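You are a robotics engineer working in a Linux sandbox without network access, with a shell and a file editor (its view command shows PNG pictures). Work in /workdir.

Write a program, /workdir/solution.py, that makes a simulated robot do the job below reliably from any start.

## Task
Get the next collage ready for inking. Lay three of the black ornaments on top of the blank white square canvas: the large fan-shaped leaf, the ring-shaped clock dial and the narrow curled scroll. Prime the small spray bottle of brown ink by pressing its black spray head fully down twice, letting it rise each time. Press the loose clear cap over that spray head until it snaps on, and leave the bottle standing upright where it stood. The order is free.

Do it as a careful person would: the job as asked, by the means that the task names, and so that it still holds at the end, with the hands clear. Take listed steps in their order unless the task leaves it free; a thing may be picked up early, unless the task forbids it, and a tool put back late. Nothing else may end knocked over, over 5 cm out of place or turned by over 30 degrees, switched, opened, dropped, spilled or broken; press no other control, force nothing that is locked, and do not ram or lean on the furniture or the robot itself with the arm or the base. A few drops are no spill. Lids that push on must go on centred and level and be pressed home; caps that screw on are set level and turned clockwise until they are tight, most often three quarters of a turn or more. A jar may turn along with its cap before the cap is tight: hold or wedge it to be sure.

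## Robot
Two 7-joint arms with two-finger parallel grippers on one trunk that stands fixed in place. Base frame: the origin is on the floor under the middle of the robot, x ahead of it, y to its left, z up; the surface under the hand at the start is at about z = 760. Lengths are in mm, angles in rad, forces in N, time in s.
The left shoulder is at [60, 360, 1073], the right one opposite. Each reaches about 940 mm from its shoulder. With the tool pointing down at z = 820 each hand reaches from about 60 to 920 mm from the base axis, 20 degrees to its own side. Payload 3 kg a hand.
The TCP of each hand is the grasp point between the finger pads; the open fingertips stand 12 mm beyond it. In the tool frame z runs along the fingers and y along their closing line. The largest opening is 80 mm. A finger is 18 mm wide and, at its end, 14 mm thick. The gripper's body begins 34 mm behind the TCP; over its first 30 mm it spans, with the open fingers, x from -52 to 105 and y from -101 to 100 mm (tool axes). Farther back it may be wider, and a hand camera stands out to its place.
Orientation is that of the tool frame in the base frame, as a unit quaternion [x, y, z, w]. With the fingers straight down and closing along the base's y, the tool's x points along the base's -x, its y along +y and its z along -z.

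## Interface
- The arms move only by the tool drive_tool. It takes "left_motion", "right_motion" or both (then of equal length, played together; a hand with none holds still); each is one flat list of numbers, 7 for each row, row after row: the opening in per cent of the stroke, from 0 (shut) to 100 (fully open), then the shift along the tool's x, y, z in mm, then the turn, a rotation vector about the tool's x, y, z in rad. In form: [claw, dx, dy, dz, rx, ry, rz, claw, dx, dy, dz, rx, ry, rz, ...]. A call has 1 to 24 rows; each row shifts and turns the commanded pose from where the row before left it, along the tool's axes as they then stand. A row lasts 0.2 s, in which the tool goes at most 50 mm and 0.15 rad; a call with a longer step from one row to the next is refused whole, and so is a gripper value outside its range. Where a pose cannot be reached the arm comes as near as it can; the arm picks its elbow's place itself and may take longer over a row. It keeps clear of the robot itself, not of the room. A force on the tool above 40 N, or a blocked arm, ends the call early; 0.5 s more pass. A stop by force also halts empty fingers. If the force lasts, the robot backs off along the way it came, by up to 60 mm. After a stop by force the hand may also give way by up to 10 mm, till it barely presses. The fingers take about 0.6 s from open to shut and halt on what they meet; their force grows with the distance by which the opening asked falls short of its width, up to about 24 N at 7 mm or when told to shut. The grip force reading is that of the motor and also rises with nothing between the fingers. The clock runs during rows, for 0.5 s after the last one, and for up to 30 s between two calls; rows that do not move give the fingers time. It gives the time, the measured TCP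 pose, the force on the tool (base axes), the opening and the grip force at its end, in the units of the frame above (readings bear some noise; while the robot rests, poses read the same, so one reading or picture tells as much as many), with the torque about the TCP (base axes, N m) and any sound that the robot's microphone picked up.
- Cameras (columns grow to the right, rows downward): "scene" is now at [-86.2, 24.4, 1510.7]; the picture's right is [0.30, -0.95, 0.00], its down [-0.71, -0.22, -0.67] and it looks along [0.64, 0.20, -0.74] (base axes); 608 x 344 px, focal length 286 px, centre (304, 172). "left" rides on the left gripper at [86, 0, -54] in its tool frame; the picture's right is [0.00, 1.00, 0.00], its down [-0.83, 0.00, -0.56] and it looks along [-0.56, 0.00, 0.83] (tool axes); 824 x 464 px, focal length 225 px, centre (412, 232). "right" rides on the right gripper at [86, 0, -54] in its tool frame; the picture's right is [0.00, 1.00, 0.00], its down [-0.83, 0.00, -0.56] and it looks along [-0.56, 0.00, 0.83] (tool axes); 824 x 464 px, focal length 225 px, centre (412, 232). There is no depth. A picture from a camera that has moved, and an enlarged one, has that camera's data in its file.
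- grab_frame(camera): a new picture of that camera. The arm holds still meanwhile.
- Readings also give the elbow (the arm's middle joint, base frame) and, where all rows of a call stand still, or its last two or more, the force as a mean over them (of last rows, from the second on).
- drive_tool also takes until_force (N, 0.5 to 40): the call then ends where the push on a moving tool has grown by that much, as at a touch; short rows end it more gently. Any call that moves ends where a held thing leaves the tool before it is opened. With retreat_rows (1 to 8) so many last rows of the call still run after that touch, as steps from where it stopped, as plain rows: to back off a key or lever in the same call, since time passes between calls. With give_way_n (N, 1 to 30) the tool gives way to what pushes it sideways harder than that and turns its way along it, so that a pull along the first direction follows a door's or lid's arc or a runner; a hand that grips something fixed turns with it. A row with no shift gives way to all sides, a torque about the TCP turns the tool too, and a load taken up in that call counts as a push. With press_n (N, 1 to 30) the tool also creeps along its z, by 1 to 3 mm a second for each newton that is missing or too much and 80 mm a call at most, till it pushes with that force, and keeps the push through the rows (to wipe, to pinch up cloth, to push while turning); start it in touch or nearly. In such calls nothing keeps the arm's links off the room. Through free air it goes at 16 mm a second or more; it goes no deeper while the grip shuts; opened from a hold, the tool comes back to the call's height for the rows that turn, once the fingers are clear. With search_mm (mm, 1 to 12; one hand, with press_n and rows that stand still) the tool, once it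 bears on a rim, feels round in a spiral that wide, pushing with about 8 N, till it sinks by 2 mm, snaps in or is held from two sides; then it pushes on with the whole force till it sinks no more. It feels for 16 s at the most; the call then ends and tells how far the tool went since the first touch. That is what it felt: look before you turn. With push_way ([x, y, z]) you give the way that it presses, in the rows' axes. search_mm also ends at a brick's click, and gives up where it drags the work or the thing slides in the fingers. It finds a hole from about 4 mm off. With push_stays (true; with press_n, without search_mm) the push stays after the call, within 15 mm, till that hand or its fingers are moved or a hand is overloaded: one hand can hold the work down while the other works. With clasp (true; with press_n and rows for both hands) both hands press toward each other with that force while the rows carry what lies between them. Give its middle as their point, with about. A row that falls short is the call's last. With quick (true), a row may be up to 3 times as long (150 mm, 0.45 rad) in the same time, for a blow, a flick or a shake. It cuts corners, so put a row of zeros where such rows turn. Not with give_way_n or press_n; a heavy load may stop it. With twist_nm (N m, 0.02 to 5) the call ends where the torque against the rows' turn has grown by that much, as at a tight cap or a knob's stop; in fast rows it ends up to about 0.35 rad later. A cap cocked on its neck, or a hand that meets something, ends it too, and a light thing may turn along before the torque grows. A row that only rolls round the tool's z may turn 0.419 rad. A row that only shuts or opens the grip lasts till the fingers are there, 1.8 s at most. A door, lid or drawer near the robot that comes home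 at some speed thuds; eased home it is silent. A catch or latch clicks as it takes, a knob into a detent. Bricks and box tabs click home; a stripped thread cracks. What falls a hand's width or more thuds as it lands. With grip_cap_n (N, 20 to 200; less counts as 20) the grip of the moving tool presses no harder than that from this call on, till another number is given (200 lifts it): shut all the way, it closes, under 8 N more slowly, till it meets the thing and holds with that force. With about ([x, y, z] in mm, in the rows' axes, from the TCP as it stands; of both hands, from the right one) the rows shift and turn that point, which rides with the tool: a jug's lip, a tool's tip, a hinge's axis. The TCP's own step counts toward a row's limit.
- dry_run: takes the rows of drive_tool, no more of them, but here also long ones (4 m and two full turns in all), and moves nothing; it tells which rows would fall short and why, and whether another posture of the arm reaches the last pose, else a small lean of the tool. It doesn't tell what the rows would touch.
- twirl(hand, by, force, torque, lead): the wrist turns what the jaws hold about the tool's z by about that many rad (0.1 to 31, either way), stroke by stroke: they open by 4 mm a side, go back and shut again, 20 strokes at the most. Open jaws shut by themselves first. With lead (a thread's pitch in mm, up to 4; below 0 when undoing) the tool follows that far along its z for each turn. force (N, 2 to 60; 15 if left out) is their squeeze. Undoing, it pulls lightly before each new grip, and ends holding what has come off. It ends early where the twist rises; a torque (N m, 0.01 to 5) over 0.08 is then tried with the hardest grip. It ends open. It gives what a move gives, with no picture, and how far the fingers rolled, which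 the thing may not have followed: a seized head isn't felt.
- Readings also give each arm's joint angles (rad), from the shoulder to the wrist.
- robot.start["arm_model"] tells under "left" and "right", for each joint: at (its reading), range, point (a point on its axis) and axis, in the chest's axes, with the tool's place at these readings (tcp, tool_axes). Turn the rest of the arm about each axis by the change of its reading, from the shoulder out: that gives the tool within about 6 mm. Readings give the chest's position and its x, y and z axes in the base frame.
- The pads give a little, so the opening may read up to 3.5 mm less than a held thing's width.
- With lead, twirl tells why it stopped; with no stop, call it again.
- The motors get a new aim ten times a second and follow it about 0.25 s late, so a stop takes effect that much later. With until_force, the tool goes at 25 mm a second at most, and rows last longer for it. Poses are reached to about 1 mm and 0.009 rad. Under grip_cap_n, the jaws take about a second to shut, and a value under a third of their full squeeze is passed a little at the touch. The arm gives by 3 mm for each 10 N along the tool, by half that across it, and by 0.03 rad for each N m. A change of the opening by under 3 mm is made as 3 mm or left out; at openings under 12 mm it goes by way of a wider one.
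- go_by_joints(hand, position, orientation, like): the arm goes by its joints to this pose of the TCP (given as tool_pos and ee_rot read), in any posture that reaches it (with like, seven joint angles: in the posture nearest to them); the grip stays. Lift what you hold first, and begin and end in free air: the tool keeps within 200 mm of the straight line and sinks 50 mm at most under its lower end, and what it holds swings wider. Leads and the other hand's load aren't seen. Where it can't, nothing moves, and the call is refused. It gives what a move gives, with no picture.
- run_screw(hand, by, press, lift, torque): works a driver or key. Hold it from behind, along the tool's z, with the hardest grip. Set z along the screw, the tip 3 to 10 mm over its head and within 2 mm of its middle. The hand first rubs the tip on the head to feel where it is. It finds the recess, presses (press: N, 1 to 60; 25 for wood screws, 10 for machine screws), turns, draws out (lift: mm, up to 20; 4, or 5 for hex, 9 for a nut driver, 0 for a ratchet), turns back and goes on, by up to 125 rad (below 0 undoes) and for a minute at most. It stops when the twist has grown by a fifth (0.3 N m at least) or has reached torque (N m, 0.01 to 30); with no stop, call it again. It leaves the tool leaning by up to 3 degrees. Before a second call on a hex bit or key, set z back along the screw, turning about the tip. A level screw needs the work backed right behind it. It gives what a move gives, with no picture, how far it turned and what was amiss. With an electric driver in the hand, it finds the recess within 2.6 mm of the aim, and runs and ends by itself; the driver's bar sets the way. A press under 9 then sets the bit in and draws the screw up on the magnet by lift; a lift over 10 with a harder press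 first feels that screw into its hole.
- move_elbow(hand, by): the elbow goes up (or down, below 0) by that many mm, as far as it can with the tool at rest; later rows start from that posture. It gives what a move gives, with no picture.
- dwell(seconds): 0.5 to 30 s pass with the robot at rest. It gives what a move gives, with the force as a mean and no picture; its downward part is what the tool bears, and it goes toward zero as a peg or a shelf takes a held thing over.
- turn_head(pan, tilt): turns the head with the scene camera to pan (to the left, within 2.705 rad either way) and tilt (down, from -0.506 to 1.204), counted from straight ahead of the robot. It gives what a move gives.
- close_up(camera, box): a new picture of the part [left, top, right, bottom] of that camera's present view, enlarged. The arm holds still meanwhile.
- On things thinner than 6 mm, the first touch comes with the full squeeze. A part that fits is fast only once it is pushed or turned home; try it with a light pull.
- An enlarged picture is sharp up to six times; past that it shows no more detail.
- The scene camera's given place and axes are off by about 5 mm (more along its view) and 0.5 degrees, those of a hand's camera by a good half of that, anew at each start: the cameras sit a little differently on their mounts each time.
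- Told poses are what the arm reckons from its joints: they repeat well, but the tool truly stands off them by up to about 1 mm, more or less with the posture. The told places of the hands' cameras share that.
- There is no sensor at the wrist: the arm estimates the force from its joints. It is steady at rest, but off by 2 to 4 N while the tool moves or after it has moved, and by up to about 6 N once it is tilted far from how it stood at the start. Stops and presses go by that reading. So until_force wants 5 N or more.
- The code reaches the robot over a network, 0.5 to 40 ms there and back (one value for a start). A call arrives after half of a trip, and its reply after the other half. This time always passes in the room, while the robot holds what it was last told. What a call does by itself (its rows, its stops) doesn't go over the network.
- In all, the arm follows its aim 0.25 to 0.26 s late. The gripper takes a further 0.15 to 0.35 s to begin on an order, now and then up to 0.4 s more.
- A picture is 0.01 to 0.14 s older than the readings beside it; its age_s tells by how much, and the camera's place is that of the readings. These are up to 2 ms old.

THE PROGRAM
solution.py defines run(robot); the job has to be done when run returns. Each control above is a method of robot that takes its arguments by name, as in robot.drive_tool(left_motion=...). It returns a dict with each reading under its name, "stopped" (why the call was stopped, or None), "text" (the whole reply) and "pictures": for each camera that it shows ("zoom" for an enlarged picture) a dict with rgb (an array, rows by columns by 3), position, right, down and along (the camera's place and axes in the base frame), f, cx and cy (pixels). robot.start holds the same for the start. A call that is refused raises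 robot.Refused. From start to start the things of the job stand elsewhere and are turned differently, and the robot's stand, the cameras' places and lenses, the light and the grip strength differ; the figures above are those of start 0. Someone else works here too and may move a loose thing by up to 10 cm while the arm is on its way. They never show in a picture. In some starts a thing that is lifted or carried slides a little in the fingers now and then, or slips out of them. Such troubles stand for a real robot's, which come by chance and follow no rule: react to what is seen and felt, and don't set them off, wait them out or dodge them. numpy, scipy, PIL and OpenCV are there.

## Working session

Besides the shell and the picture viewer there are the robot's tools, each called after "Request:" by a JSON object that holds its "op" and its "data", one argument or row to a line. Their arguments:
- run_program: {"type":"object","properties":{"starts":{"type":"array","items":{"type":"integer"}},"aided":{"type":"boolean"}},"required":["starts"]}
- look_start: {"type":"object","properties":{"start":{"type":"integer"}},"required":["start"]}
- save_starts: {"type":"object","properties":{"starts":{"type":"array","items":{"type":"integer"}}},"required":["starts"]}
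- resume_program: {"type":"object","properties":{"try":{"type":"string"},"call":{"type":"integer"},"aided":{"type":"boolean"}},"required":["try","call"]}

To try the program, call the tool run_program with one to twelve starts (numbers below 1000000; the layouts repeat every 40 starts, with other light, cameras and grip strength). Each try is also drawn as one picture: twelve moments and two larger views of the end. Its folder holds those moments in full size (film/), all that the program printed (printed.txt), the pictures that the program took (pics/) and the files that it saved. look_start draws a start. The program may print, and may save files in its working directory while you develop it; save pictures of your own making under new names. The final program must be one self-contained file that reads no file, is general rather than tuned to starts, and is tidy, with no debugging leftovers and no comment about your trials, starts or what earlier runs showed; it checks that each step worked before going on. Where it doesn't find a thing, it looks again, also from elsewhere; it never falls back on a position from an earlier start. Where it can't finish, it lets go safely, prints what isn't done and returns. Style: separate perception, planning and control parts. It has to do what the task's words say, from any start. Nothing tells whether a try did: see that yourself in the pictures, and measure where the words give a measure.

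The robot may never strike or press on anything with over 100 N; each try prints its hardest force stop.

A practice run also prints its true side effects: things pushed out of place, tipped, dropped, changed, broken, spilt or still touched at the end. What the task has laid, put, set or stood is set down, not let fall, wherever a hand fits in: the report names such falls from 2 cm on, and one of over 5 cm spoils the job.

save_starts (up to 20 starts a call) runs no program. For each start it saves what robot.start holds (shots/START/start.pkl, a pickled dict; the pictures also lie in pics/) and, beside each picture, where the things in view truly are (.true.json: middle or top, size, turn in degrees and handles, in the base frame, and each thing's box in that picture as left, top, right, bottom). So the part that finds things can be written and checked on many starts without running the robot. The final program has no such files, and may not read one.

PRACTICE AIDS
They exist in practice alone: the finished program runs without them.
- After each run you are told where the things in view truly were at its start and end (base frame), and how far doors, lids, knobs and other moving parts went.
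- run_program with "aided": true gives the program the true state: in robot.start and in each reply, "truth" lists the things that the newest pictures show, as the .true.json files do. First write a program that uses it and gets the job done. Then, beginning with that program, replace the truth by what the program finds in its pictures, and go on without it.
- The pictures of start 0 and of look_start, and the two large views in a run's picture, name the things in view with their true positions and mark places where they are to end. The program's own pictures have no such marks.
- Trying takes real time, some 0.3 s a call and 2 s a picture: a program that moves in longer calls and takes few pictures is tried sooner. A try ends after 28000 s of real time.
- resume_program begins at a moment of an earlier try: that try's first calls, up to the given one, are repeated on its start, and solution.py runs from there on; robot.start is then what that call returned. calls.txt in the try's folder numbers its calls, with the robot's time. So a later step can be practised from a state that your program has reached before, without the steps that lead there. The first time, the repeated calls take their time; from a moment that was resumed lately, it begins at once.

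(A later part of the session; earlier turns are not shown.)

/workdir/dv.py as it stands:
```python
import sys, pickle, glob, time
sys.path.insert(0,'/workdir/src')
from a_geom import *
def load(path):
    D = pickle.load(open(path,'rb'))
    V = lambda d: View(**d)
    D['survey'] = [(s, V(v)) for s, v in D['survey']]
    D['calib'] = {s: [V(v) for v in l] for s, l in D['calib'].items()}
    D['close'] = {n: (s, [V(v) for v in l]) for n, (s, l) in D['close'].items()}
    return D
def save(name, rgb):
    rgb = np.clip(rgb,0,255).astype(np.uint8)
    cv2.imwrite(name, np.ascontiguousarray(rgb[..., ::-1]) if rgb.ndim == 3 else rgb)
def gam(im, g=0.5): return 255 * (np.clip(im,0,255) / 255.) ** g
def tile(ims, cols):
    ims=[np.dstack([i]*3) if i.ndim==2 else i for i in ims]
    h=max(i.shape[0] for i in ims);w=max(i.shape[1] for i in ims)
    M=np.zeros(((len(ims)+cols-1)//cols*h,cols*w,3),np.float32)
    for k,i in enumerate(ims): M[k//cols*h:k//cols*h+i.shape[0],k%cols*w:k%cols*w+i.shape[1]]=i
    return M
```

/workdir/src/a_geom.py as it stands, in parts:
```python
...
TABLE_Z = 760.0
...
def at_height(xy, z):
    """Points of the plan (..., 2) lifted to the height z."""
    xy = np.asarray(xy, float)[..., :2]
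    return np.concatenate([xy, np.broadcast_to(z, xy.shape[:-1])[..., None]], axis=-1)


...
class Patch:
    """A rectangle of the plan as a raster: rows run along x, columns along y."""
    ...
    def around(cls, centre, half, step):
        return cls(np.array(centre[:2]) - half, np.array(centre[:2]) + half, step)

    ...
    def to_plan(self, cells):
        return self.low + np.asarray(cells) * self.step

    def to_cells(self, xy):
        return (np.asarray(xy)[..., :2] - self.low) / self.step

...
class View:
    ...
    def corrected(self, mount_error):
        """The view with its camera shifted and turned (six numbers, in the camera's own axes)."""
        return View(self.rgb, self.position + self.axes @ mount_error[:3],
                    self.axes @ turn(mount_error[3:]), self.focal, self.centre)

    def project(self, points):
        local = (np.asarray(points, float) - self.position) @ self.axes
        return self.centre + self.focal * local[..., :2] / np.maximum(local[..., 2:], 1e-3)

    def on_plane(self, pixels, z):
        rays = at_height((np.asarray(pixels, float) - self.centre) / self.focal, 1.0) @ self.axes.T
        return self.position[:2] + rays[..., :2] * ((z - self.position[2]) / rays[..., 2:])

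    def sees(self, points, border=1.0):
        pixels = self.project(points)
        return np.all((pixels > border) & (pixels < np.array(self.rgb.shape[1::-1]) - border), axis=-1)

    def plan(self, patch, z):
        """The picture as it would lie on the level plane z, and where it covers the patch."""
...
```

View /workdir/v/a.png

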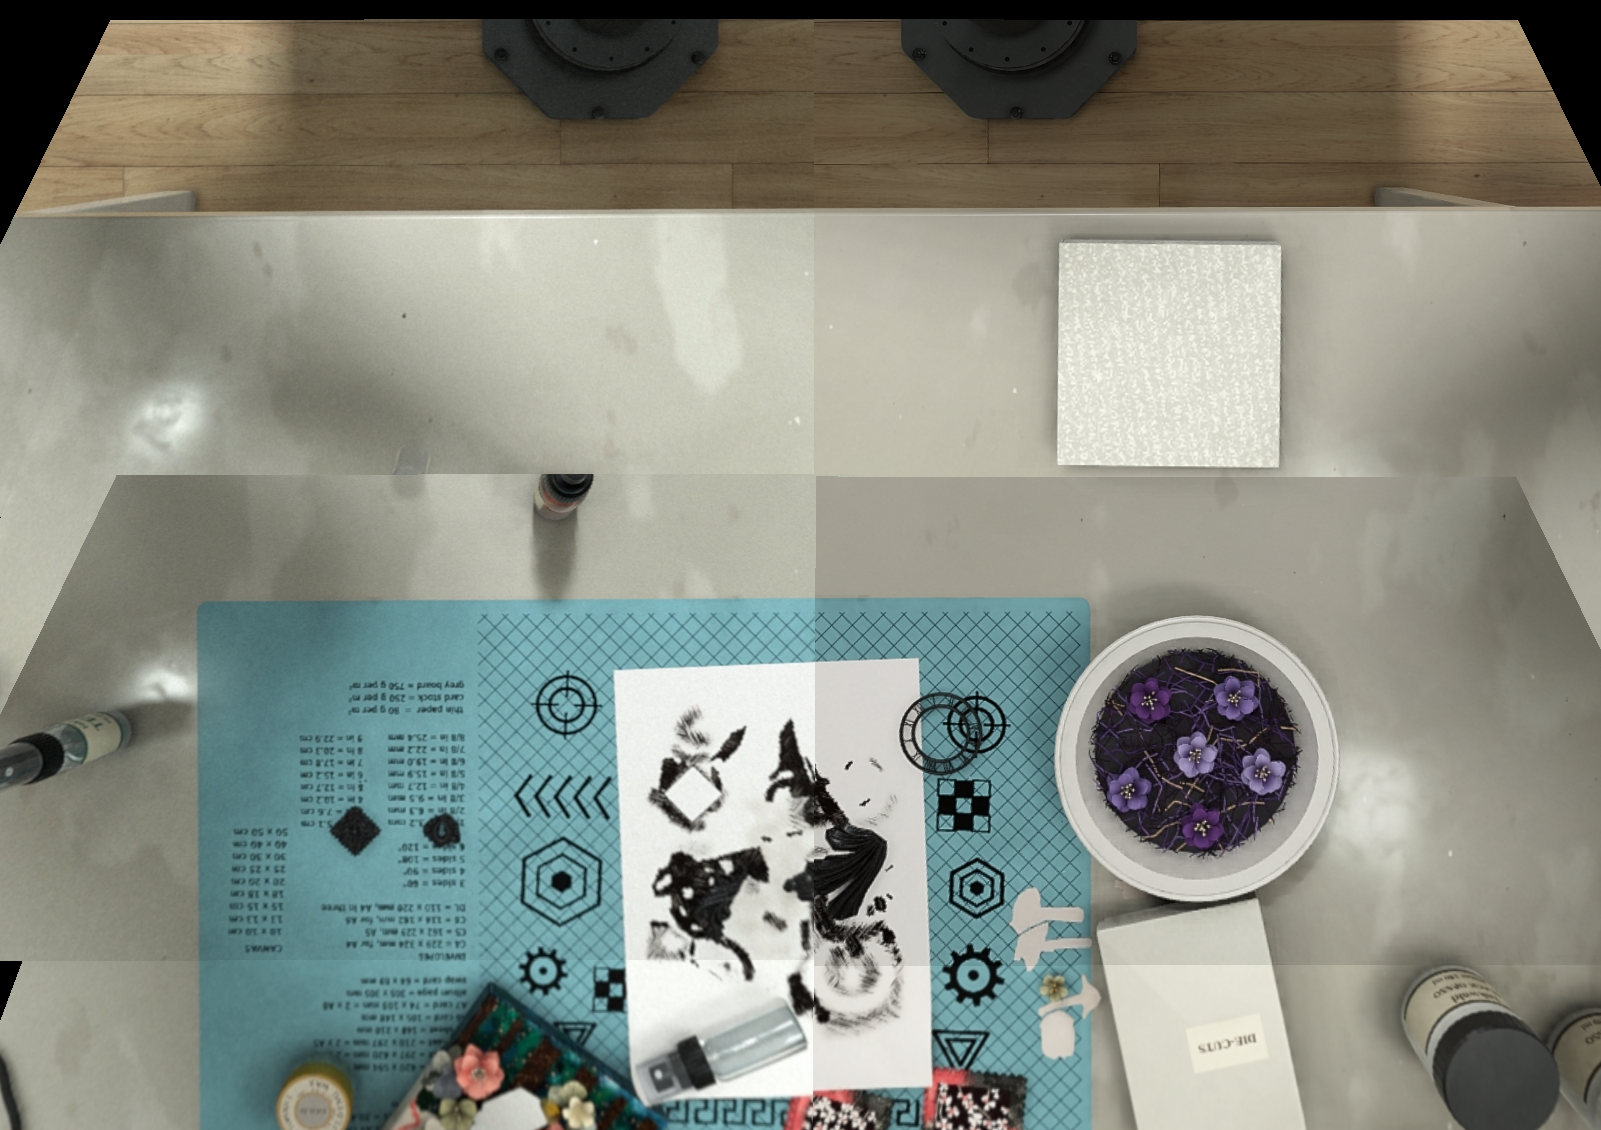

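Request:
{"op": "run_program", "data": {
  "starts": [0,2,5,7,11,12,44,56],
  "aided": true
}}

```text
start 0: the program ran to its end; ended at 83 s after 59 calls; force stops 0; side effects: none; picture: runs/008_start0/film.png
truly, at the start (base frame, mm): acanthus leaf ornament middle [682.0, 122.0, 764.0], turned -90.0 degrees; blank canvas middle [340.0, 386.0, 768.0], turned -145.0 degrees; clock dial ornament middle [747.0, 158.0, 763.0], turned -19.0 degrees; scroll ornament middle [700.0, 42.0, 763.0], turned -90.0 degrees; brown ink mister spray head middle [420.0, -70.0, 859.0], slid to -0.0 (shut 0.0, open 5.0); brown ink mister pump collar middle [420.0, -70.0, 806.0], turned -90.0 degrees; teal ink mister spray head middle [580.0, -380.0, 859.0], slid to -0.0 (shut 0.0, open 5.0); teal ink mister clear overcap middle [580.0, -380.0, 856.0], turned -90.0 degrees; teal ink mister pump collar middle [580.0, -380.0, 806.0], turned -90.0 degrees; teal ink mister middle [580.0, -380.0, 797.0], turned -90.0 degrees; filigree diamond ornament middle [650.0, -210.0, 762.0], turned -90.0 degrees; keyhole ornament middle [650.0, -150.0, 763.0], turned -90.0 degrees; paper violet middle [558.0, 342.0, 789.0], turned -90.0 degrees; paper violet middle [616.0, 328.0, 789.0], turned -90.0 degrees; paper violet middle [593.0, 371.0, 789.0], turned -90.0 degrees; gold wax tin lid middle [826.0, -234.0, 778.0], turned -90.0 degrees
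truly, at the end (base frame, mm): acanthus leaf ornament middle [682.0, 122.0, 764.0], turned -90.0 degrees; blank canvas middle [340.0, 386.0, 768.0], turned -145.0 degrees; clock dial ornament middle [747.0, 158.0, 763.0], turned -19.0 degrees; scroll ornament middle [700.0, 42.0, 763.0], turned -90.0 degrees; brown ink mister spray head middle [420.0, -70.0, 859.0], slid to -0.0 (shut 0.0, open 5.0); brown ink mister pump collar middle [420.0, -70.0, 806.0], turned -90.0 degrees; paper violet middle [556.0, 398.0, 789.0], turned -90.0 degrees; paper violet middle [558.0, 342.0, 789.0], turned -90.0 degrees; paper violet middle [593.0, 371.0, 789.0], turned -90.0 degrees; trinket dish middle [593.0, 371.0, 782.0], turned -90.0 degrees; paper violet middle [604.0, 416.0, 789.0], turned -90.0 degrees; pressed sisal pad middle [593.0, 371.0, 774.0], turned -90.0 degrees; paper violet middle [616.0, 328.0, 789.0], turned -90.0 degrees; teal ink mister spray head middle [580.0, -380.0, 859.0], slid to -0.0 (shut 0.0, open 5.0); teal ink mister clear overcap middle [580.0, -380.0, 856.0], turned -90.0 degrees; paper violet middle [639.0, 376.0, 789.0], turned -90.0 degrees
truly, parts that move: brown ink mister spray head slides from 0 (shut) to 5 (open) mm: -0 at the start, -0 to -0 on the way, -0 at the end; teal ink mister spray head slides from 0 (shut) to 5 (open) mm: -0 at the start, -0 to -0 on the way, -0 at the end; water mister spray head slides from 0 (shut) to 5 (open) mm: -0 at the start, -0 to -0 on the way, -0 at the end

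start 2: the program ran to its end; ended at 84 s after 59 calls; force stops 0; side effects: none; picture: runs/008_start2/film.png
truly, at the start (base frame, mm): acanthus leaf ornament middle [682.0, 122.0, 764.0], turned -90.0 degrees; blank canvas middle [292.0, -9.0, 768.0], turned 163.0 degrees; clock dial ornament middle [606.0, 66.0, 763.0], turned -33.0 degrees; scroll ornament middle [700.0, 42.0, 763.0], turned -90.0 degrees; brown ink mister pump collar middle [420.0, -70.0, 806.0], turned -90.0 degrees; teal ink mister spray head middle [580.0, -380.0, 859.0], slid to -0.0 (shut 0.0, open 5.0); teal ink mister clear overcap middle [580.0, -380.0, 856.0], turned -90.0 degrees; teal ink mister pump collar middle [580.0, -380.0, 806.0], turned -90.0 degrees; paper violet middle [616.0, 328.0, 789.0], turned -90.0 degrees; paper violet middle [558.0, 342.0, 789.0], turned -90.0 degrees; paper violet middle [593.0, 371.0, 789.0], turned -90.0 degrees; teal ink mister middle [580.0, -380.0, 797.0], turned -90.0 degrees; filigree diamond ornament middle [650.0, -210.0, 762.0], turned -90.0 degrees; trinket dish middle [593.0, 371.0, 782.0], turned -90.0 degrees; paper violet middle [639.0, 376.0, 789.0], turned -90.0 degrees; pressed sisal pad middle [593.0, 371.0, 774.0], turned -90.0 degrees
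truly, at the end (base frame, mm): acanthus leaf ornament middle [682.0, 122.0, 764.0], turned -90.0 degrees; blank canvas middle [292.0, -9.0, 768.0], turned 163.0 degrees; clock dial ornament middle [606.0, 66.0, 763.0], turned -33.0 degrees; scroll ornament middle [700.0, 42.0, 763.0], turned -90.0 degrees; brown ink mister spray head middle [420.0, -70.0, 859.0], slid to -0.0 (shut 0.0, open 5.0); brown ink mister pump collar middle [420.0, -70.0, 806.0], turned -90.0 degrees; brown ink mister middle [420.0, -70.0, 797.0], turned -90.0 degrees; brown ink mister clear overcap middle [390.0, -170.0, 775.0], turned -90.0 degrees; teal ink mister spray head middle [580.0, -380.0, 859.0], slid to -0.0 (shut 0.0, open 5.0); teal ink mister clear overcap middle [580.0, -380.0, 856.0], turned -90.0 degrees; felt wax dauber middle [550.0, -480.0, 793.0], turned -90.0 degrees; teal ink mister pump collar middle [580.0, -380.0, 806.0], turned -90.0 degrees; teal ink mister middle [580.0, -380.0, 797.0], turned -90.0 degrees
truly, parts that move: teal ink mister spray head slides from 0 (shut) to 5 (open) mm: -0 at the start, -0 to -0 on the way, -0 at the end; brown ink mister spray head slides from 0 (shut) to 5 (open) mm: -0 at the start, -0 to -0 on the way, -0 at the end; water mister spray head slides from 0 (shut) to 5 (open) mm: -0 at the start, -0 to -0 on the way, -0 at the end

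start 5: the program ran to its end; ended at 83 s after 59 calls; force stops 0; side effects: none; picture: runs/008_start5/film.png
truly, at the start (base frame, mm): acanthus leaf ornament middle [682.0, 122.0, 764.0], turned -90.0 degrees; blank canvas middle [290.0, 16.0, 768.0], turned -112.0 degrees; clock dial ornament middle [549.0, 58.0, 763.0], turned -10.0 degrees; scroll ornament middle [700.0, 42.0, 763.0], turned -90.0 degrees; brown ink mister pump collar middle [420.0, -70.0, 806.0], turned -90.0 degrees; teal ink mister spray head middle [580.0, -380.0, 859.0], slid to -0.0 (shut 0.0, open 5.0); teal ink mister clear overcap middle [580.0, -380.0, 856.0], turned -90.0 degrees; teal ink mister pump collar middle [580.0, -380.0, 806.0], turned -90.0 degrees; filigree diamond ornament middle [650.0, -210.0, 762.0], turned -90.0 degrees; keyhole ornament middle [650.0, -150.0, 763.0], turned -90.0 degrees; teal ink mister middle [580.0, -380.0, 797.0], turned -90.0 degrees; paper violet middle [558.0, 342.0, 789.0], turned -90.0 degrees; paper violet middle [616.0, 328.0, 789.0], turned -90.0 degrees; paper violet middle [593.0, 371.0, 789.0], turned -90.0 degrees; paper violet middle [556.0, 398.0, 789.0], turned -90.0 degrees; trinket dish middle [593.0, 371.0, 782.0], turned -90.0 degrees
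truly, at the end (base frame, mm): acanthus leaf ornament middle [682.0, 122.0, 764.0], turned -90.0 degrees; blank canvas middle [290.0, 16.0, 768.0], turned -112.0 degrees; clock dial ornament middle [549.0, 58.0, 763.0], turned -10.0 degrees; scroll ornament middle [700.0, 42.0, 763.0], turned -90.0 degrees; brown ink mister spray head middle [420.0, -70.0, 859.0], slid to -0.0 (shut 0.0, open 5.0); brown ink mister pump collar middle [420.0, -70.0, 806.0], turned -90.0 degrees; brown ink mister middle [420.0, -70.0, 797.0], turned -90.0 degrees; brown ink mister clear overcap middle [390.0, -170.0, 775.0], turned -90.0 degrees; teal ink mister spray head middle [580.0, -380.0, 859.0], slid to -0.0 (shut 0.0, open 5.0); teal ink mister clear overcap middle [580.0, -380.0, 856.0], turned -90.0 degrees; felt wax dauber middle [550.0, -480.0, 793.0], turned -90.0 degrees; teal ink mister pump collar middle [580.0, -380.0, 806.0], turned -90.0 degrees; teal ink mister middle [580.0, -380.0, 797.0], turned -90.0 degrees
truly, parts that move: teal ink mister spray head slides from 0 (shut) to 5 (open) mm: -0 at the start, -0 to -0 on the way, -0 at the end; brown ink mister spray head slides from 0 (shut) to 5 (open) mm: -0 at the start, -0 to -0 on the way, -0 at the end; water mister spray head slides from 0 (shut) to 5 (open) mm: -0 at the start, -0 to -0 on the way, -0 at the end

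start 7: the program ran to its end; ended at 82 s after 59 calls; force stops 0; side effects: none; picture: runs/008_start7/film.png
truly, at the start (base frame, mm): acanthus leaf ornament middle [682.0, 172.0, 764.0], turned -90.0 degrees; blank canvas middle [395.0, 421.0, 768.0], turned 100.0 degrees; clock dial ornament middle [593.0, 250.0, 763.0], turned 62.0 degrees; scroll ornament middle [700.0, 92.0, 763.0], turned -90.0 degrees; brown ink mister spray head middle [420.0, -20.0, 859.0], slid to -0.0 (shut 0.0, open 5.0); brown ink mister pump collar middle [420.0, -20.0, 806.0], turned -90.0 degrees; brown ink mister middle [420.0, -20.0, 797.0], turned -90.0 degrees; brown ink mister clear overcap middle [390.0, -120.0, 775.0], turned -90.0 degrees; keyhole ornament middle [650.0, -100.0, 763.0], turned -90.0 degrees; filigree diamond ornament middle [650.0, -160.0, 762.0], turned -90.0 degrees; paper violet middle [558.0, 392.0, 789.0], turned -90.0 degrees; teal ink mister spray head middle [580.0, -330.0, 859.0], slid to -0.0 (shut 0.0, open 5.0); teal ink mister clear overcap middle [580.0, -330.0, 856.0], turned -90.0 degrees; paper violet middle [616.0, 378.0, 789.0], turned -90.0 degrees; paper violet middle [593.0, 421.0, 789.0], turned -90.0 degrees; paper violet middle [556.0, 448.0, 789.0], turned -90.0 degrees
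truly, at the end (base frame, mm): acanthus leaf ornament middle [682.0, 172.0, 764.0], turned -90.0 degrees; blank canvas middle [395.0, 421.0, 768.0], turned 100.0 degrees; clock dial ornament middle [593.0, 250.0, 763.0], turned 62.0 degrees; scroll ornament middle [700.0, 92.0, 763.0], turned -90.0 degrees; brown ink mister spray head middle [420.0, -20.0, 859.0], slid to -0.0 (shut 0.0, open 5.0); brown ink mister pump collar middle [420.0, -20.0, 806.0], turned -90.0 degrees; paper violet middle [556.0, 448.0, 789.0], turned -90.0 degrees; paper violet middle [558.0, 392.0, 789.0], turned -90.0 degrees; paper violet middle [593.0, 421.0, 789.0], turned -90.0 degrees; trinket dish middle [593.0, 421.0, 782.0], turned -90.0 degrees; paper violet middle [604.0, 466.0, 789.0], turned -90.0 degrees; pressed sisal pad middle [593.0, 421.0, 774.0], turned -90.0 degrees; paper violet middle [616.0, 378.0, 789.0], turned -90.0 degrees; paper violet middle [639.0, 426.0, 789.0], turned -90.0 degrees; felt wax dauber middle [550.0, -430.0, 793.0], turned -90.0 degrees; cloud cut-out middle [688.0, 382.0, 760.0], turned -90.0 degrees
truly, parts that move: brown ink mister spray head slides from 0 (shut) to 5 (open) mm: -0 at the start, -0 to -0 on the way, -0 at the end; teal ink mister spray head slides from 0 (shut) to 5 (open) mm: -0 at the start, -0 to -0 on the way, -0 at the end; water mister spray head slides from 0 (shut) to 5 (open) mm: -0 at the start, -0 to -0 on the way, -0 at the end

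start 11: the program ran to its end; ended at 82 s after 59 calls; force stops 0; side effects: none; picture: runs/008_start11/film.png
truly, at the start (base frame, mm): acanthus leaf ornament middle [682.0, 22.0, 764.0], turned -90.0 degrees; blank canvas middle [295.0, 219.0, 768.0], turned -96.0 degrees; clock dial ornament middle [780.0, 51.0, 775.0], turned -67.0 degrees; scroll ornament middle [700.0, -58.0, 763.0], turned -90.0 degrees; brown ink mister spray head middle [420.0, -170.0, 859.0], slid to -0.0 (shut 0.0, open 5.0); brown ink mister pump collar middle [420.0, -170.0, 806.0], turned -90.0 degrees; paper violet middle [558.0, 242.0, 789.0], turned -90.0 degrees; paper violet middle [616.0, 228.0, 789.0], turned -90.0 degrees; paper violet middle [593.0, 271.0, 789.0], turned -90.0 degrees; paper violet middle [556.0, 298.0, 789.0], turned -90.0 degrees; trinket dish middle [593.0, 271.0, 782.0], turned -90.0 degrees; pressed sisal pad middle [593.0, 271.0, 774.0], turned -90.0 degrees; paper violet middle [639.0, 276.0, 789.0], turned -90.0 degrees; paper violet middle [604.0, 316.0, 789.0], turned -90.0 degrees; teal ink mister spray head middle [580.0, -480.0, 859.0], slid to -0.0 (shut 0.0, open 5.0); teal ink mister clear overcap middle [580.0, -480.0, 856.0], turned -90.0 degrees
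truly, at the end (base frame, mm): acanthus leaf ornament middle [682.0, 22.0, 764.0], turned -90.0 degrees; blank canvas middle [295.0, 219.0, 768.0], turned -96.0 degrees; clock dial ornament middle [780.0, 51.0, 775.0], turned -67.0 degrees; scroll ornament middle [700.0, -58.0, 763.0], turned -90.0 degrees; brown ink mister spray head middle [420.0, -170.0, 859.0], slid to -0.0 (shut 0.0, open 5.0); brown ink mister pump collar middle [420.0, -170.0, 806.0], turned -90.0 degrees; teal ink mister spray head middle [580.0, -480.0, 859.0], slid to -0.0 (shut 0.0, open 5.0); teal ink mister clear overcap middle [580.0, -480.0, 856.0], turned -90.0 degrees; paper violet middle [558.0, 242.0, 789.0], turned -90.0 degrees; paper violet middle [556.0, 298.0, 789.0], turned -90.0 degrees; teal ink mister pump collar middle [580.0, -480.0, 806.0], turned -90.0 degrees; paper violet middle [593.0, 271.0, 789.0], turned -90.0 degrees; felt wax dauber middle [550.0, -580.0, 793.0], turned -90.0 degrees; trinket dish middle [593.0, 271.0, 782.0], turned -90.0 degrees; pressed sisal pad middle [593.0, 271.0, 774.0], turned -90.0 degrees; teal ink mister middle [580.0, -480.0, 797.0], turned -90.0 degrees
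truly, parts that move: brown ink mister spray head slides from 0 (shut) to 5 (open) mm: -0 at the start, -0 to -0 on the way, -0 at the end; teal ink mister spray head slides from 0 (shut) to 5 (open) mm: -0 at the start, -0 to -0 on the way, -0 at the end; water mister spray head slides from 0 (shut) to 5 (open) mm: -0 at the start, -0 to -0 on the way, -0 at the end

start 12: the program ran to its end; ended at 83 s after 59 calls; force stops 0; side effects: none; picture: runs/008_start12/film.png
truly, at the start (base frame, mm): acanthus leaf ornament middle [681.0, 172.0, 764.0], turned -90.0 degrees; blank canvas middle [359.0, 140.0, 768.0], turned 107.0 degrees; clock dial ornament middle [776.0, 208.0, 768.0], turned -37.0 degrees; scroll ornament middle [700.0, 92.0, 763.0], turned -90.0 degrees; brown ink mister spray head middle [420.0, -20.0, 859.0], slid to -0.0 (shut 0.0, open 5.0); brown ink mister pump collar middle [420.0, -20.0, 806.0], turned -90.0 degrees; teal ink mister spray head middle [580.0, -330.0, 859.0], slid to -0.0 (shut 0.0, open 5.0); teal ink mister clear overcap middle [580.0, -330.0, 856.0], turned -90.0 degrees; filigree diamond ornament middle [650.0, -160.0, 762.0], turned -90.0 degrees; teal ink mister pump collar middle [580.0, -330.0, 806.0], turned -90.0 degrees; keyhole ornament middle [650.0, -100.0, 763.0], turned -90.0 degrees; teal ink mister middle [580.0, -330.0, 797.0], turned -90.0 degrees; brown ink mister middle [420.0, -20.0, 797.0], turned -90.0 degrees; paper violet middle [558.0, 392.0, 789.0], turned -90.0 degrees; paper blossom middle [800.0, -75.0, 783.0], turned -90.0 degrees; paper violet middle [615.0, 378.0, 789.0], turned -90.0 degrees
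truly, at the end (base frame, mm): acanthus leaf ornament middle [681.0, 172.0, 764.0], turned -90.0 degrees; blank canvas middle [359.0, 140.0, 768.0], turned 107.0 degrees; clock dial ornament middle [776.0, 208.0, 768.0], turned -37.0 degrees; scroll ornament middle [700.0, 92.0, 763.0], turned -90.0 degrees; brown ink mister spray head middle [420.0, -20.0, 859.0], slid to -0.0 (shut 0.0, open 5.0); brown ink mister pump collar middle [420.0, -20.0, 806.0], turned -90.0 degrees; brown ink mister middle [420.0, -20.0, 797.0], turned -90.0 degrees; brown ink mister clear overcap middle [390.0, -120.0, 775.0], turned -90.0 degrees; felt wax dauber middle [550.0, -430.0, 793.0], turned -90.0 degrees; paper violet middle [558.0, 392.0, 789.0], turned -90.0 degrees; teal ink mister pump collar middle [580.0, -330.0, 806.0], turned -90.0 degrees; paint-stained paper sheet middle [684.0, 130.0, 762.0], its own corners [[532.0, 230.0, 761.0], [540.0, 20.0, 761.0], [828.0, 36.0, 778.0], [826.0, 240.0, 778.0]], 100% lying open; paper violet middle [615.0, 378.0, 789.0], turned -90.0 degrees; teal ink mister middle [580.0, -330.0, 797.0], turned -90.0 degrees; paper violet middle [593.0, 422.0, 789.0], turned -90.0 degrees; paper violet middle [556.0, 448.0, 789.0], turned -90.0 degrees
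truly, parts that move: brown ink mister spray head slides from 0 (shut) to 5 (open) mm: -0 at the start, -0 to -0 on the way, -0 at the end; teal ink mister spray head slides from 0 (shut) to 5 (open) mm: -0 at the start, -0 to -0 on the way, -0 at the end; water mister spray head slides from 0 (shut) to 5 (open) mm: -0 at the start, -0 to -0 on the way, -0 at the end

start 44: the program ran to its end; ended at 84 s after 59 calls; force stops 0; side effects: none; picture: runs/008_start44/film.png
truly, at the start (base frame, mm): acanthus leaf ornament middle [682.0, 122.0, 764.0], turned -90.0 degrees; blank canvas middle [334.0, 102.0, 768.0], turned 2.0 degrees; clock dial ornament middle [662.0, 187.0, 763.0], turned 11.0 degrees; scroll ornament middle [700.0, 42.0, 763.0], turned -90.0 degrees; brown ink mister pump collar middle [420.0, -70.0, 806.0], turned -90.0 degrees; paper violet middle [616.0, 328.0, 789.0], turned -90.0 degrees; paper violet middle [558.0, 342.0, 789.0], turned -90.0 degrees; paper violet middle [593.0, 371.0, 789.0], turned -90.0 degrees; paper violet middle [639.0, 376.0, 789.0], turned -90.0 degrees; trinket dish middle [593.0, 371.0, 782.0], turned -90.0 degrees; pressed sisal pad middle [593.0, 371.0, 774.0], turned -90.0 degrees; paper violet middle [556.0, 398.0, 789.0], turned -90.0 degrees; paper violet middle [604.0, 416.0, 789.0], turned -90.0 degrees; cloud cut-out middle [688.0, 332.0, 760.0], turned -90.0 degrees; teal ink mister spray head middle [580.0, -380.0, 859.0], slid to -0.0 (shut 0.0, open 5.0); teal ink mister clear overcap middle [580.0, -380.0, 856.0], turned -90.0 degrees
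truly, at the end (base frame, mm): acanthus leaf ornament middle [682.0, 122.0, 764.0], turned -90.0 degrees; blank canvas middle [334.0, 102.0, 768.0], turned 2.0 degrees; clock dial ornament middle [662.0, 187.0, 763.0], turned 11.0 degrees; scroll ornament middle [700.0, 42.0, 763.0], turned -90.0 degrees; brown ink mister spray head middle [420.0, -70.0, 859.0], slid to -0.0 (shut 0.0, open 5.0); brown ink mister pump collar middle [420.0, -70.0, 806.0], turned -90.0 degrees; brown ink mister middle [420.0, -70.0, 797.0], turned -90.0 degrees; teal ink mister spray head middle [580.0, -380.0, 859.0], slid to -0.0 (shut 0.0, open 5.0); teal ink mister clear overcap middle [580.0, -380.0, 856.0], turned -90.0 degrees; felt wax dauber middle [550.0, -480.0, 793.0], turned -90.0 degrees; teal ink mister pump collar middle [580.0, -380.0, 806.0], turned -90.0 degrees; brown ink mister clear overcap middle [390.0, -170.0, 775.0], turned -90.0 degrees; paper violet middle [558.0, 342.0, 789.0], turned -90.0 degrees; teal ink mister middle [580.0, -380.0, 797.0], turned -90.0 degrees; paper violet middle [616.0, 328.0, 789.0], turned -90.0 degrees; paint-stained paper sheet middle [684.0, 80.0, 762.0], its own corners [[532.0, 180.0, 761.0], [540.0, -30.0, 761.0], [828.0, -14.0, 778.0], [829.0, 190.0, 765.0]], 100% lying open
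truly, parts that move: teal ink mister spray head slides from 0 (shut) to 5 (open) mm: -0 at the start, -0 to -0 on the way, -0 at the end; brown ink mister spray head slides from 0 (shut) to 5 (open) mm: -0 at the start, -0 to -0 on the way, -0 at the end; water mister spray head slides from 0 (shut) to 5 (open) mm: -0 at the start, -0 to -0 on the way, -0 at the end

start 56: the program ran to its end; ended at 84 s after 60 calls; force stops 0; side effects: none; picture: runs/008_start56/film.png
truly, at the start (base frame, mm): acanthus leaf ornament middle [782.0, 22.0, 764.0], turned -90.0 degrees; blank canvas middle [425.0, 241.0, 768.0], turned -117.0 degrees; clock dial ornament middle [645.0, -148.0, 762.0], turned -142.0 degrees; scroll ornament middle [800.0, -58.0, 763.0], turned -90.0 degrees; brown ink mister spray head middle [520.0, -170.0, 859.0], slid to -0.0 (shut 0.0, open 5.0); brown ink mister pump collar middle [520.0, -170.0, 806.0], turned -90.0 degrees; brown ink mister clear overcap middle [490.0, -270.0, 775.0], turned -90.0 degrees; paper violet middle [658.0, 242.0, 789.0], turned -90.0 degrees; brown ink mister middle [520.0, -170.0, 797.0], turned -90.0 degrees; paper violet middle [656.0, 298.0, 789.0], turned -90.0 degrees; paper violet middle [693.0, 271.0, 789.0], turned -90.0 degrees; paper violet middle [716.0, 228.0, 789.0], turned -90.0 degrees; trinket dish middle [693.0, 271.0, 782.0], turned -90.0 degrees; pressed sisal pad middle [693.0, 271.0, 774.0], turned -90.0 degrees; paper violet middle [704.0, 316.0, 789.0], turned -90.0 degrees; teal ink mister spray head middle [680.0, -480.0, 859.0], slid to -0.0 (shut 0.0, open 5.0)
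truly, at the end (base frame, mm): acanthus leaf ornament middle [782.0, 22.0, 764.0], turned -90.0 degrees; blank canvas middle [425.0, 241.0, 768.0], turned -117.0 degrees; clock dial ornament middle [645.0, -148.0, 762.0], turned -142.0 degrees; scroll ornament middle [800.0, -58.0, 763.0], turned -90.0 degrees; brown ink mister spray head middle [520.0, -170.0, 859.0], slid to -0.0 (shut 0.0, open 5.0); brown ink mister pump collar middle [520.0, -170.0, 806.0], turned -90.0 degrees; paper violet middle [658.0, 242.0, 789.0], turned -90.0 degrees; paper violet middle [656.0, 298.0, 789.0], turned -90.0 degrees; paper violet middle [693.0, 271.0, 789.0], turned -90.0 degrees; trinket dish middle [693.0, 271.0, 782.0], turned -90.0 degrees; pressed sisal pad middle [693.0, 271.0, 774.0], turned -90.0 degrees; paper violet middle [704.0, 316.0, 789.0], turned -90.0 degrees; paper violet middle [716.0, 228.0, 789.0], turned -90.0 degrees; paper violet middle [739.0, 276.0, 789.0], turned -90.0 degrees; teal ink mister spray head middle [680.0, -480.0, 859.0], slid to -0.0 (shut 0.0, open 5.0); teal ink mister clear overcap middle [680.0, -480.0, 856.0], turned -90.0 degrees
truly, parts that move: brown ink mister spray head slides from 0 (shut) to 5 (open) mm: -0 at the start, -0 to -0 on the way, -0 at the end; teal ink mister spray head slides from 0 (shut) to 5 (open) mm: -0 at the start, -0 to -0 on the way, -0 at the end
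```

```bash
cd /workdir && cat > src/b_calib.py <<'E'


# ======================================================================
# Perception
# ======================================================================

def grey(rgb):
    return rgb @ np.array([0.3, 0.5, 0.2], np.float32)


def blur(raster, sigma):
    return cv2.GaussianBlur(raster, (0, 0), sigma)


def fit_mount_error(views, spot):
    """How a hand camera really sits on its mount, from several views of one flat, patterned spot.

    Returns the error (shift and turn) and the height of the pattern, or None if too little is matched.
    """
    patch = Patch.around(spot, 150.0, 0.35)
    sift = cv2.SIFT_create(3000)
    features = []
    for view in views:
        image, seen = view.plan(patch, TABLE_Z)
        mask = cv2.erode(seen.astype(np.uint8), np.ones((15, 15)))
        keys, codes = sift.detectAndCompute(grey(image).astype(np.uint8), mask)
        features.append((patch.to_plan(np.array([key.pt[::-1] for key in keys]).reshape(-1, 2)), codes))
    pairs = []
    for i in range(len(views)):
        for j in range(i):
            (first, first_codes), (second, second_codes) = features[i], features[j]
            if min(len(first), len(second)) < 20:
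                continue
            near = (np.linalg.norm(first[:, None] - second[None], axis=-1) < 20.0).astype(np.uint8)
            matches = cv2.BFMatcher().knnMatch(first_codes, second_codes, k=2, mask=near)
            good = np.array([(m[0].queryIdx, m[0].trainIdx) for m in matches
                             if len(m) == 2 and m[0].distance < 0.6 * m[1].distance]).reshape(-1, 2)
            if len(good) >= 20:
                pairs.append((i, views[i].project(at_height(first[good[:, 0]], TABLE_Z)),
                              j, views[j].project(at_height(second[good[:, 1]], TABLE_Z))))
    if len(pairs) < 4:
        return None

    def gaps(unknown):
        fixed = [view.corrected(unknown[:6]) for view in views]
        return np.concatenate([fixed[i].on_plane(a, unknown[6]) - fixed[j].on_plane(b, unknown[6])
                               for i, a, j, b in pairs])

    spread = np.array([3.0, 3.0, 3.0, 0.005, 0.005, 0.005, 3.0])
    start = np.array([0, 0, 0, 0, 0, 0, TABLE_Z])
    unknown = start
    for scale in (3.0, 0.4):
        unknown = least_squares(lambda u: np.concatenate([gaps(u).ravel(), (u - start) / spread]), unknown,
                                loss="cauchy", f_scale=scale, x_scale=spread).x
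    fit_mount_error.info = (len(gaps(unknown)), np.median(np.linalg.norm(gaps(unknown), axis=-1)))
    if np.median(np.linalg.norm(gaps(unknown), axis=-1)) > 1.0:
        return None
    return unknown[:6], unknown[6]
E
cat >> dv.py <<'E'
def lib(*names):
    g = dict(globals())
    for n in names: exec(compile(open(f'/workdir/src/{n}.py').read(), n, 'exec'), g)
    return g
RUNS = sorted(glob.glob('/workdir/runs/00[78]_start*/data.pkl'))
def tag(p): return p.split('start')[1].split('/')[0]
E
python3 - <<'E'
from dv import *
globals().update(lib('b_calib'))
np.set_printoptions(precision=2,suppress=True)
out={}
for p in RUNS:
    D=load(p)
    for s,sg in(('left',1),('right',-1)):
        t=time.time()
        r=fit_mount_error(D['calib'][s],(620,sg*60))
        print(tag(p),s,r[0][:3],np.degrees(r[0][3:]),round(r[1],2),fit_mount_error.info,round(time.time()-t,1))
        out[tag(p),s]=r[0]
pickle.dump(out,open('calib.pkl','wb'))
E
```

```text
9 left [-0.7  -0.16  4.1 ] [ 0.04 -0.28  0.05] 759.47 (2427, np.float64(0.1692846599371523)) 2.5
9 right [ 1.66 -1.6   3.18] [ 0.06 -0.36  0.12] 761.06 (2154, np.float64(0.2239551701500922)) 1.9
0 left [4.47 1.06 2.8 ] [ 0.23  0.43 -0.23] 761.59 (4176, np.float64(0.12605131645955864)) 2.3
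0 right [ 1.35 -1.    3.11] [ 0.21 -0.24 -0.07] 760.73 (5036, np.float64(0.1178943396835743)) 2.4
11 left [-5.19  0.06 -3.02] [ 0.03  0.58 -0.4 ] 761.95 (3901, np.float64(0.20572615256223195)) 1.9
11 right [-0.6   0.9  -1.86] [0.27 0.35 0.22] 760.73 (4480, np.float64(0.14293718682446166)) 2.3
12 left [ 1.97  1.14 -0.89] [-0.02  0.46  0.02] 760.67 (4537, np.float64(0.16629322066799204)) 1.9
12 right [-1.66 -0.14  2.16] [-0.15  0.26  0.14] 759.86 (5735, np.float64(0.10833364143245891)) 2.5
2 left [ 0.9  -0.65 -2.94] [ 0.1  -0.2  -0.19] 759.95 (4416, np.float64(0.12253275080393294)) 2.2
2 right [-3.23 -1.83  1.1 ] [-0.2   0.19  0.05] 761.05 (5322, np.float64(0.11654306814908863)) 2.2
44 left [-2.59  1.12 -1.51] [-0.28 -0.31 -0.1 ] 761.04 (4274, np.float64(0.1306250654857053)) 2.3
44 right [ 3.4  -0.3  -5.49] [ 0.09 -0.15  0.22] 761.39 (5821, np.float64(0.10124800805373681)) 2.4
5 left [-2.8   0.13  4.56] [ 0.08 -0.22 -0.12] 762.16 (4514, np.float64(0.10877970423139896)) 2.2
5 right [-0.98 -0.13  0.75] [ 0.14  0.42 -0.06] 761.39 (5512, np.float64(0.08558148508907099)) 2.3
56 left [-2.68 -1.57 -1.36] [ 0.41  0.34 -0.05] 759.5 (2379, np.float64(0.19294135228773426)) 2.4
56 right [ 1.91  2.63 -0.34] [ 0.2   0.06 -0.07] 762.67 (2301, np.float64(0.18334461505412353)) 1.7
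7 left [1.91 4.49 0.77] [-0.05 -0.4  -0.37] 762.19 (4993, np.float64(0.32475123132213285)) 2.5
7 right [-0.73  2.2  -2.38] [-0.13  0.23  0.4 ] 760.13 (6404, np.float64(0.12119029485893212)) 2.4
```

```bash
cd /workdir && cat >> dv.py <<'E'
def loadc(p):
    D = load(p); C = pickle.load(open('/workdir/calib.pkl','rb')); t = tag(p)
    D['survey'] = [(s, v.corrected(C[t,s])) for s, v in D['survey']]
    D['close'] = {n: (s, [v.corrected(C[t,s]) for v in l]) for n, (s, l) in D['close'].items()}
    return D
def stretch(im):
    lo,hi=np.percentile(im,[0.5,99.5]); return (im-lo)/(hi-lo)*255
E
python3 - <<'E'
from dv import *
rows=[[] for _ in range(7)]
for p in RUNS:
    D=loadc(p)
    c=np.array(D['truth']['brown ink mister clear overcap']['centre']); b=np.array(D['truth']['brown ink mister spray head']['centre'])
    P=Patch.around(c,20,0.2)
    v=D['close']['brown ink mister clear overcap'][1]
    rows[0].append(v[0].plan(P,791)[0]); rows[1].append(v[1].plan(P,791)[0])
    P2=Patch.around(c,40,0.4)
    sv=[x for s,x in D['survey'] if x.sees(at_height(c,791),20)]
    sv.sort(key=lambda x:np.linalg.norm(x.position[:2]-c[:2]))
    rows[2].append(sv[0].plan(P2,791)[0]); rows[3].append(sv[-1].plan(P2,791)[0])
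    P=Patch.around(b,20,0.2)
    v=D['close']['brown ink mister spray head'][1]
    rows[4].append(gam(v[0].plan(P,848)[0])); rows[5].append(gam(D['close']['bottle2'][1][0].plan(P,848)[0]))
    sv=[x for s,x in D['survey'] if x.sees(at_height(b,850),20)]
    sv.sort(key=lambda x:np.linalg.norm(x.position[:2]-b[:2]))
    rows[6].append(sv[0].plan(Patch.around(b,60,0.6),830)[0])
save('v/a.png',tile(sum(rows,[]),len(RUNS)))
E
```

```text
(no output)
```

View /workdir/v/a.png

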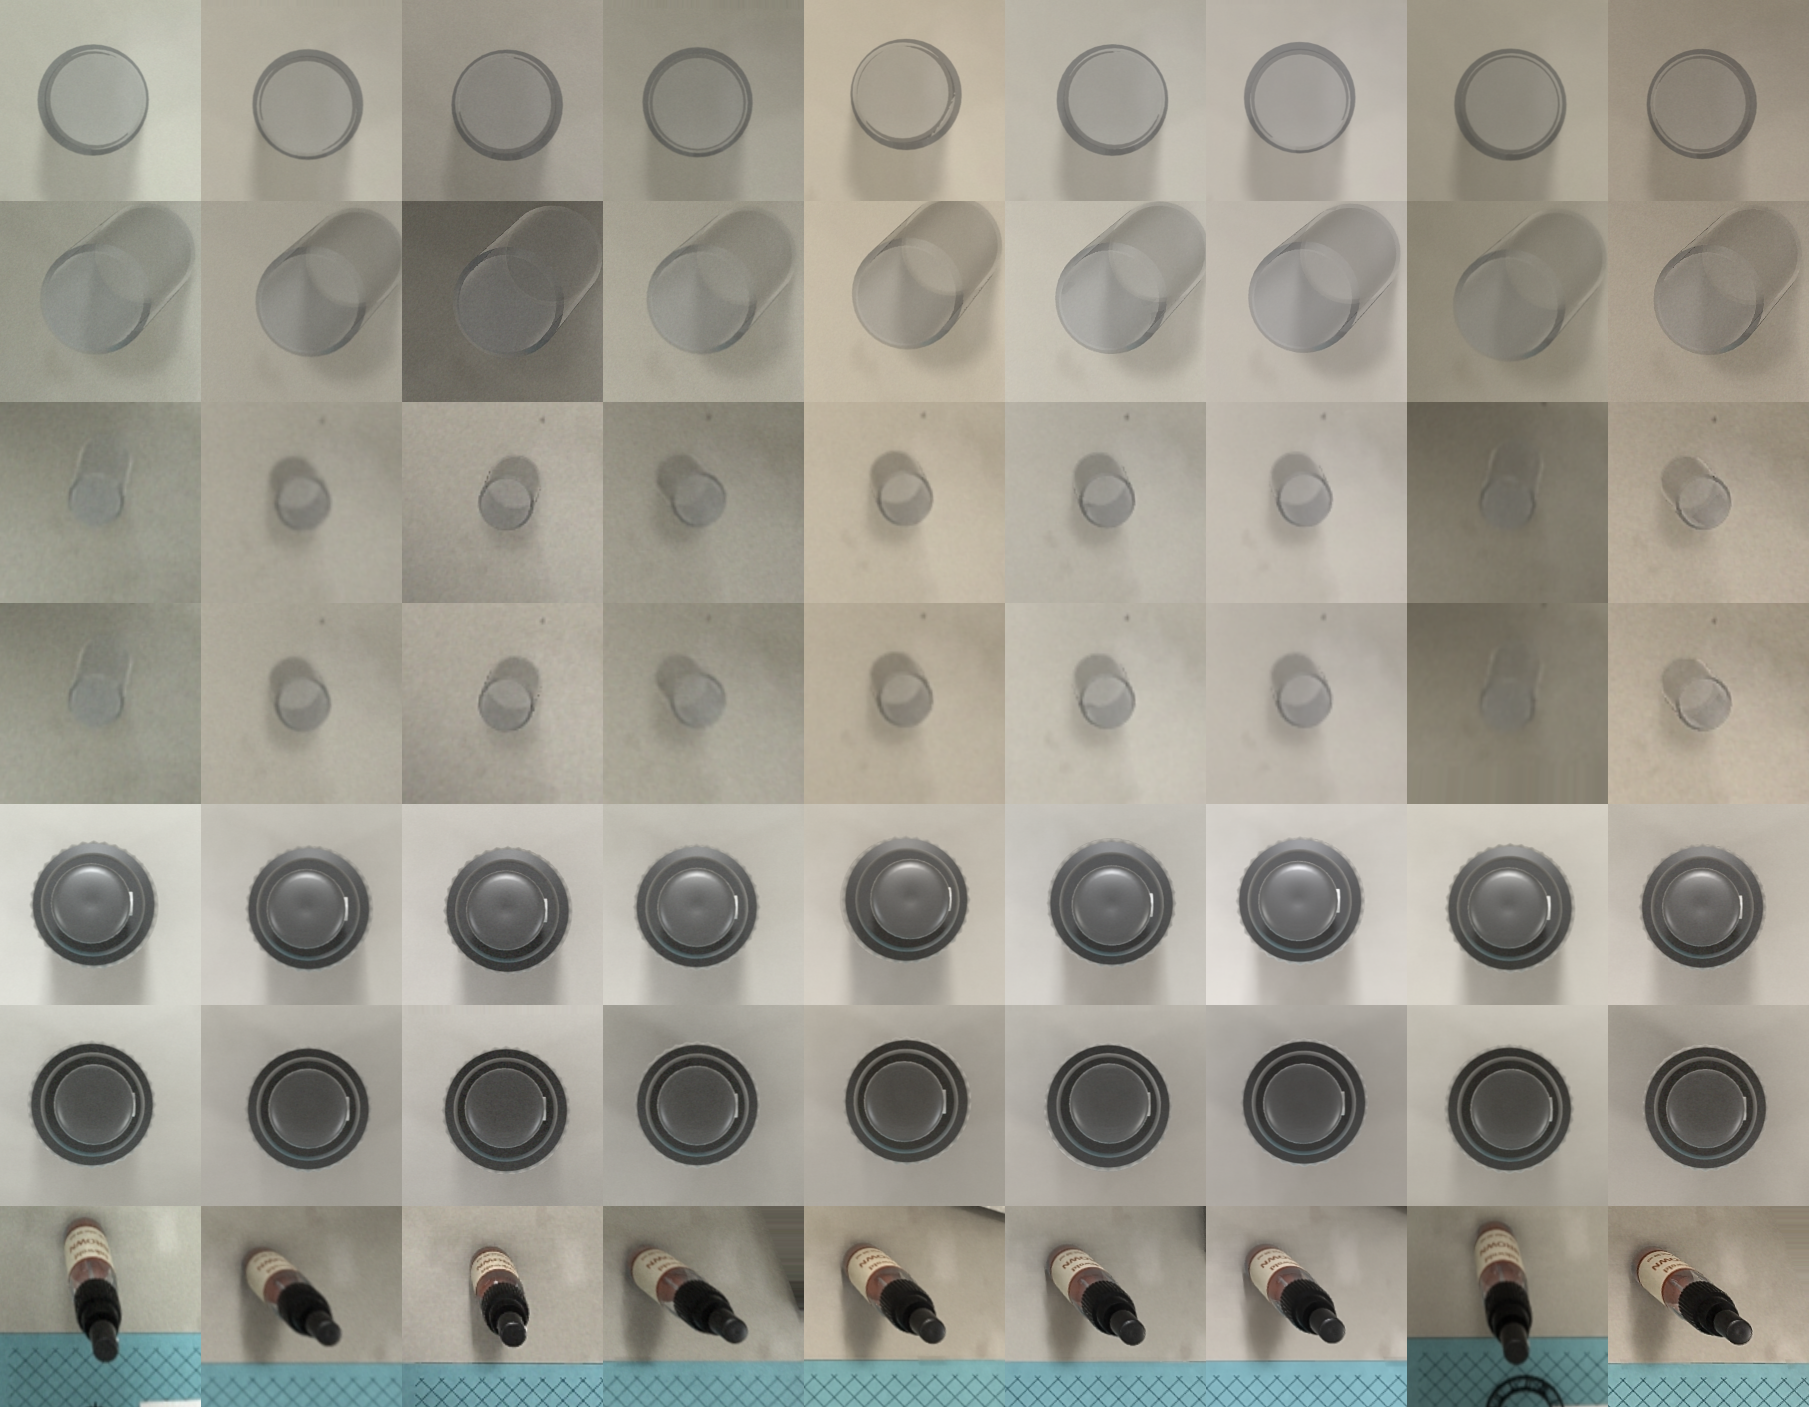

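```bash
cd /workdir && python3 - <<'E'
from dv import *
rows=[[] for _ in range(4)]
for p in RUNS:
    D=loadc(p)
    c=np.array(D['truth']['scroll ornament']['centre'])
    P=Patch.around(c,35,0.35)
    sv=[x for s,x in D['survey'] if x.sees(at_height(c,763),30)]
    sv.sort(key=lambda x:np.linalg.norm(x.position[:2]-c[:2]))
    rows[0].append(gam(sv[0].plan(P,763)[0]*2.5,0.7))
    v=D['close']['scroll ornament'][1]
    im=v[0].plan(P,763)[0]
    rows[1].append(gam(im*2.5,0.7))
    rows[2].append(gam(v[1].plan(P,763)[0]*2.5,0.7))
    b=cv2.GaussianBlur(im,(0,0),1.5); w=np.percentile(b.reshape(-1,3),95,axis=0)
    n=b/w
    rows[3].append(128+ 600*(n[...,2]-n[...,0])/(n.mean(-1)+0.05))
    def at(x,y,r=3):
        i,j=P.to_cells(c[:2]+[x,y]).astype(int); return im[i-r:i+r,j-r:j+r].mean((0,1)).round()
    print(tag(p),'white',w.round(),'scroll',at(0,-3,8),'ink',at(-26,-26),at(22,-20),'noise',(im-b)[-20:,-20:].std().round(1))
save('v/a.png',tile(sum(rows,[]),len(RUNS)))
E
```

```text
9 white [234. 235. 229.] scroll [32. 33. 32.] ink [17. 14. 12.] [17. 15. 14.] noise 1.5
0 white [233. 227. 223.] scroll [23. 23. 23.] ink [15. 12. 11.] [23. 20. 18.] noise 1.0
11 white [230. 215. 202.] scroll [23. 21. 19.] ink [15. 11.  8.] [67. 59. 53.] noise 0.5
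12 white [190. 186. 180.] scroll [16. 16. 15.] ink [12.  9.  7.] [19. 17. 15.] noise 0.3
2 white [222. 213. 207.] scroll [19. 18. 18.] ink [13. 10.  9.] [18. 15. 13.] noise 0.4
44 white [217. 213. 209.] scroll [22. 21. 21.] ink [15. 12. 11.] [22. 19. 17.] noise 0.8
5 white [211. 213. 215.] scroll [19. 20. 21.] ink [13. 11. 12.] [18. 16. 15.] noise 0.7
56 white [214. 206. 196.] scroll [34. 33. 32.] ink [14. 10.  8.] [15. 13. 11.] noise 0.8
7 white [254. 253. 243.] scroll [26. 25. 23.] ink [27. 23. 19.] [198. 192. 179.] noise 0.4
```

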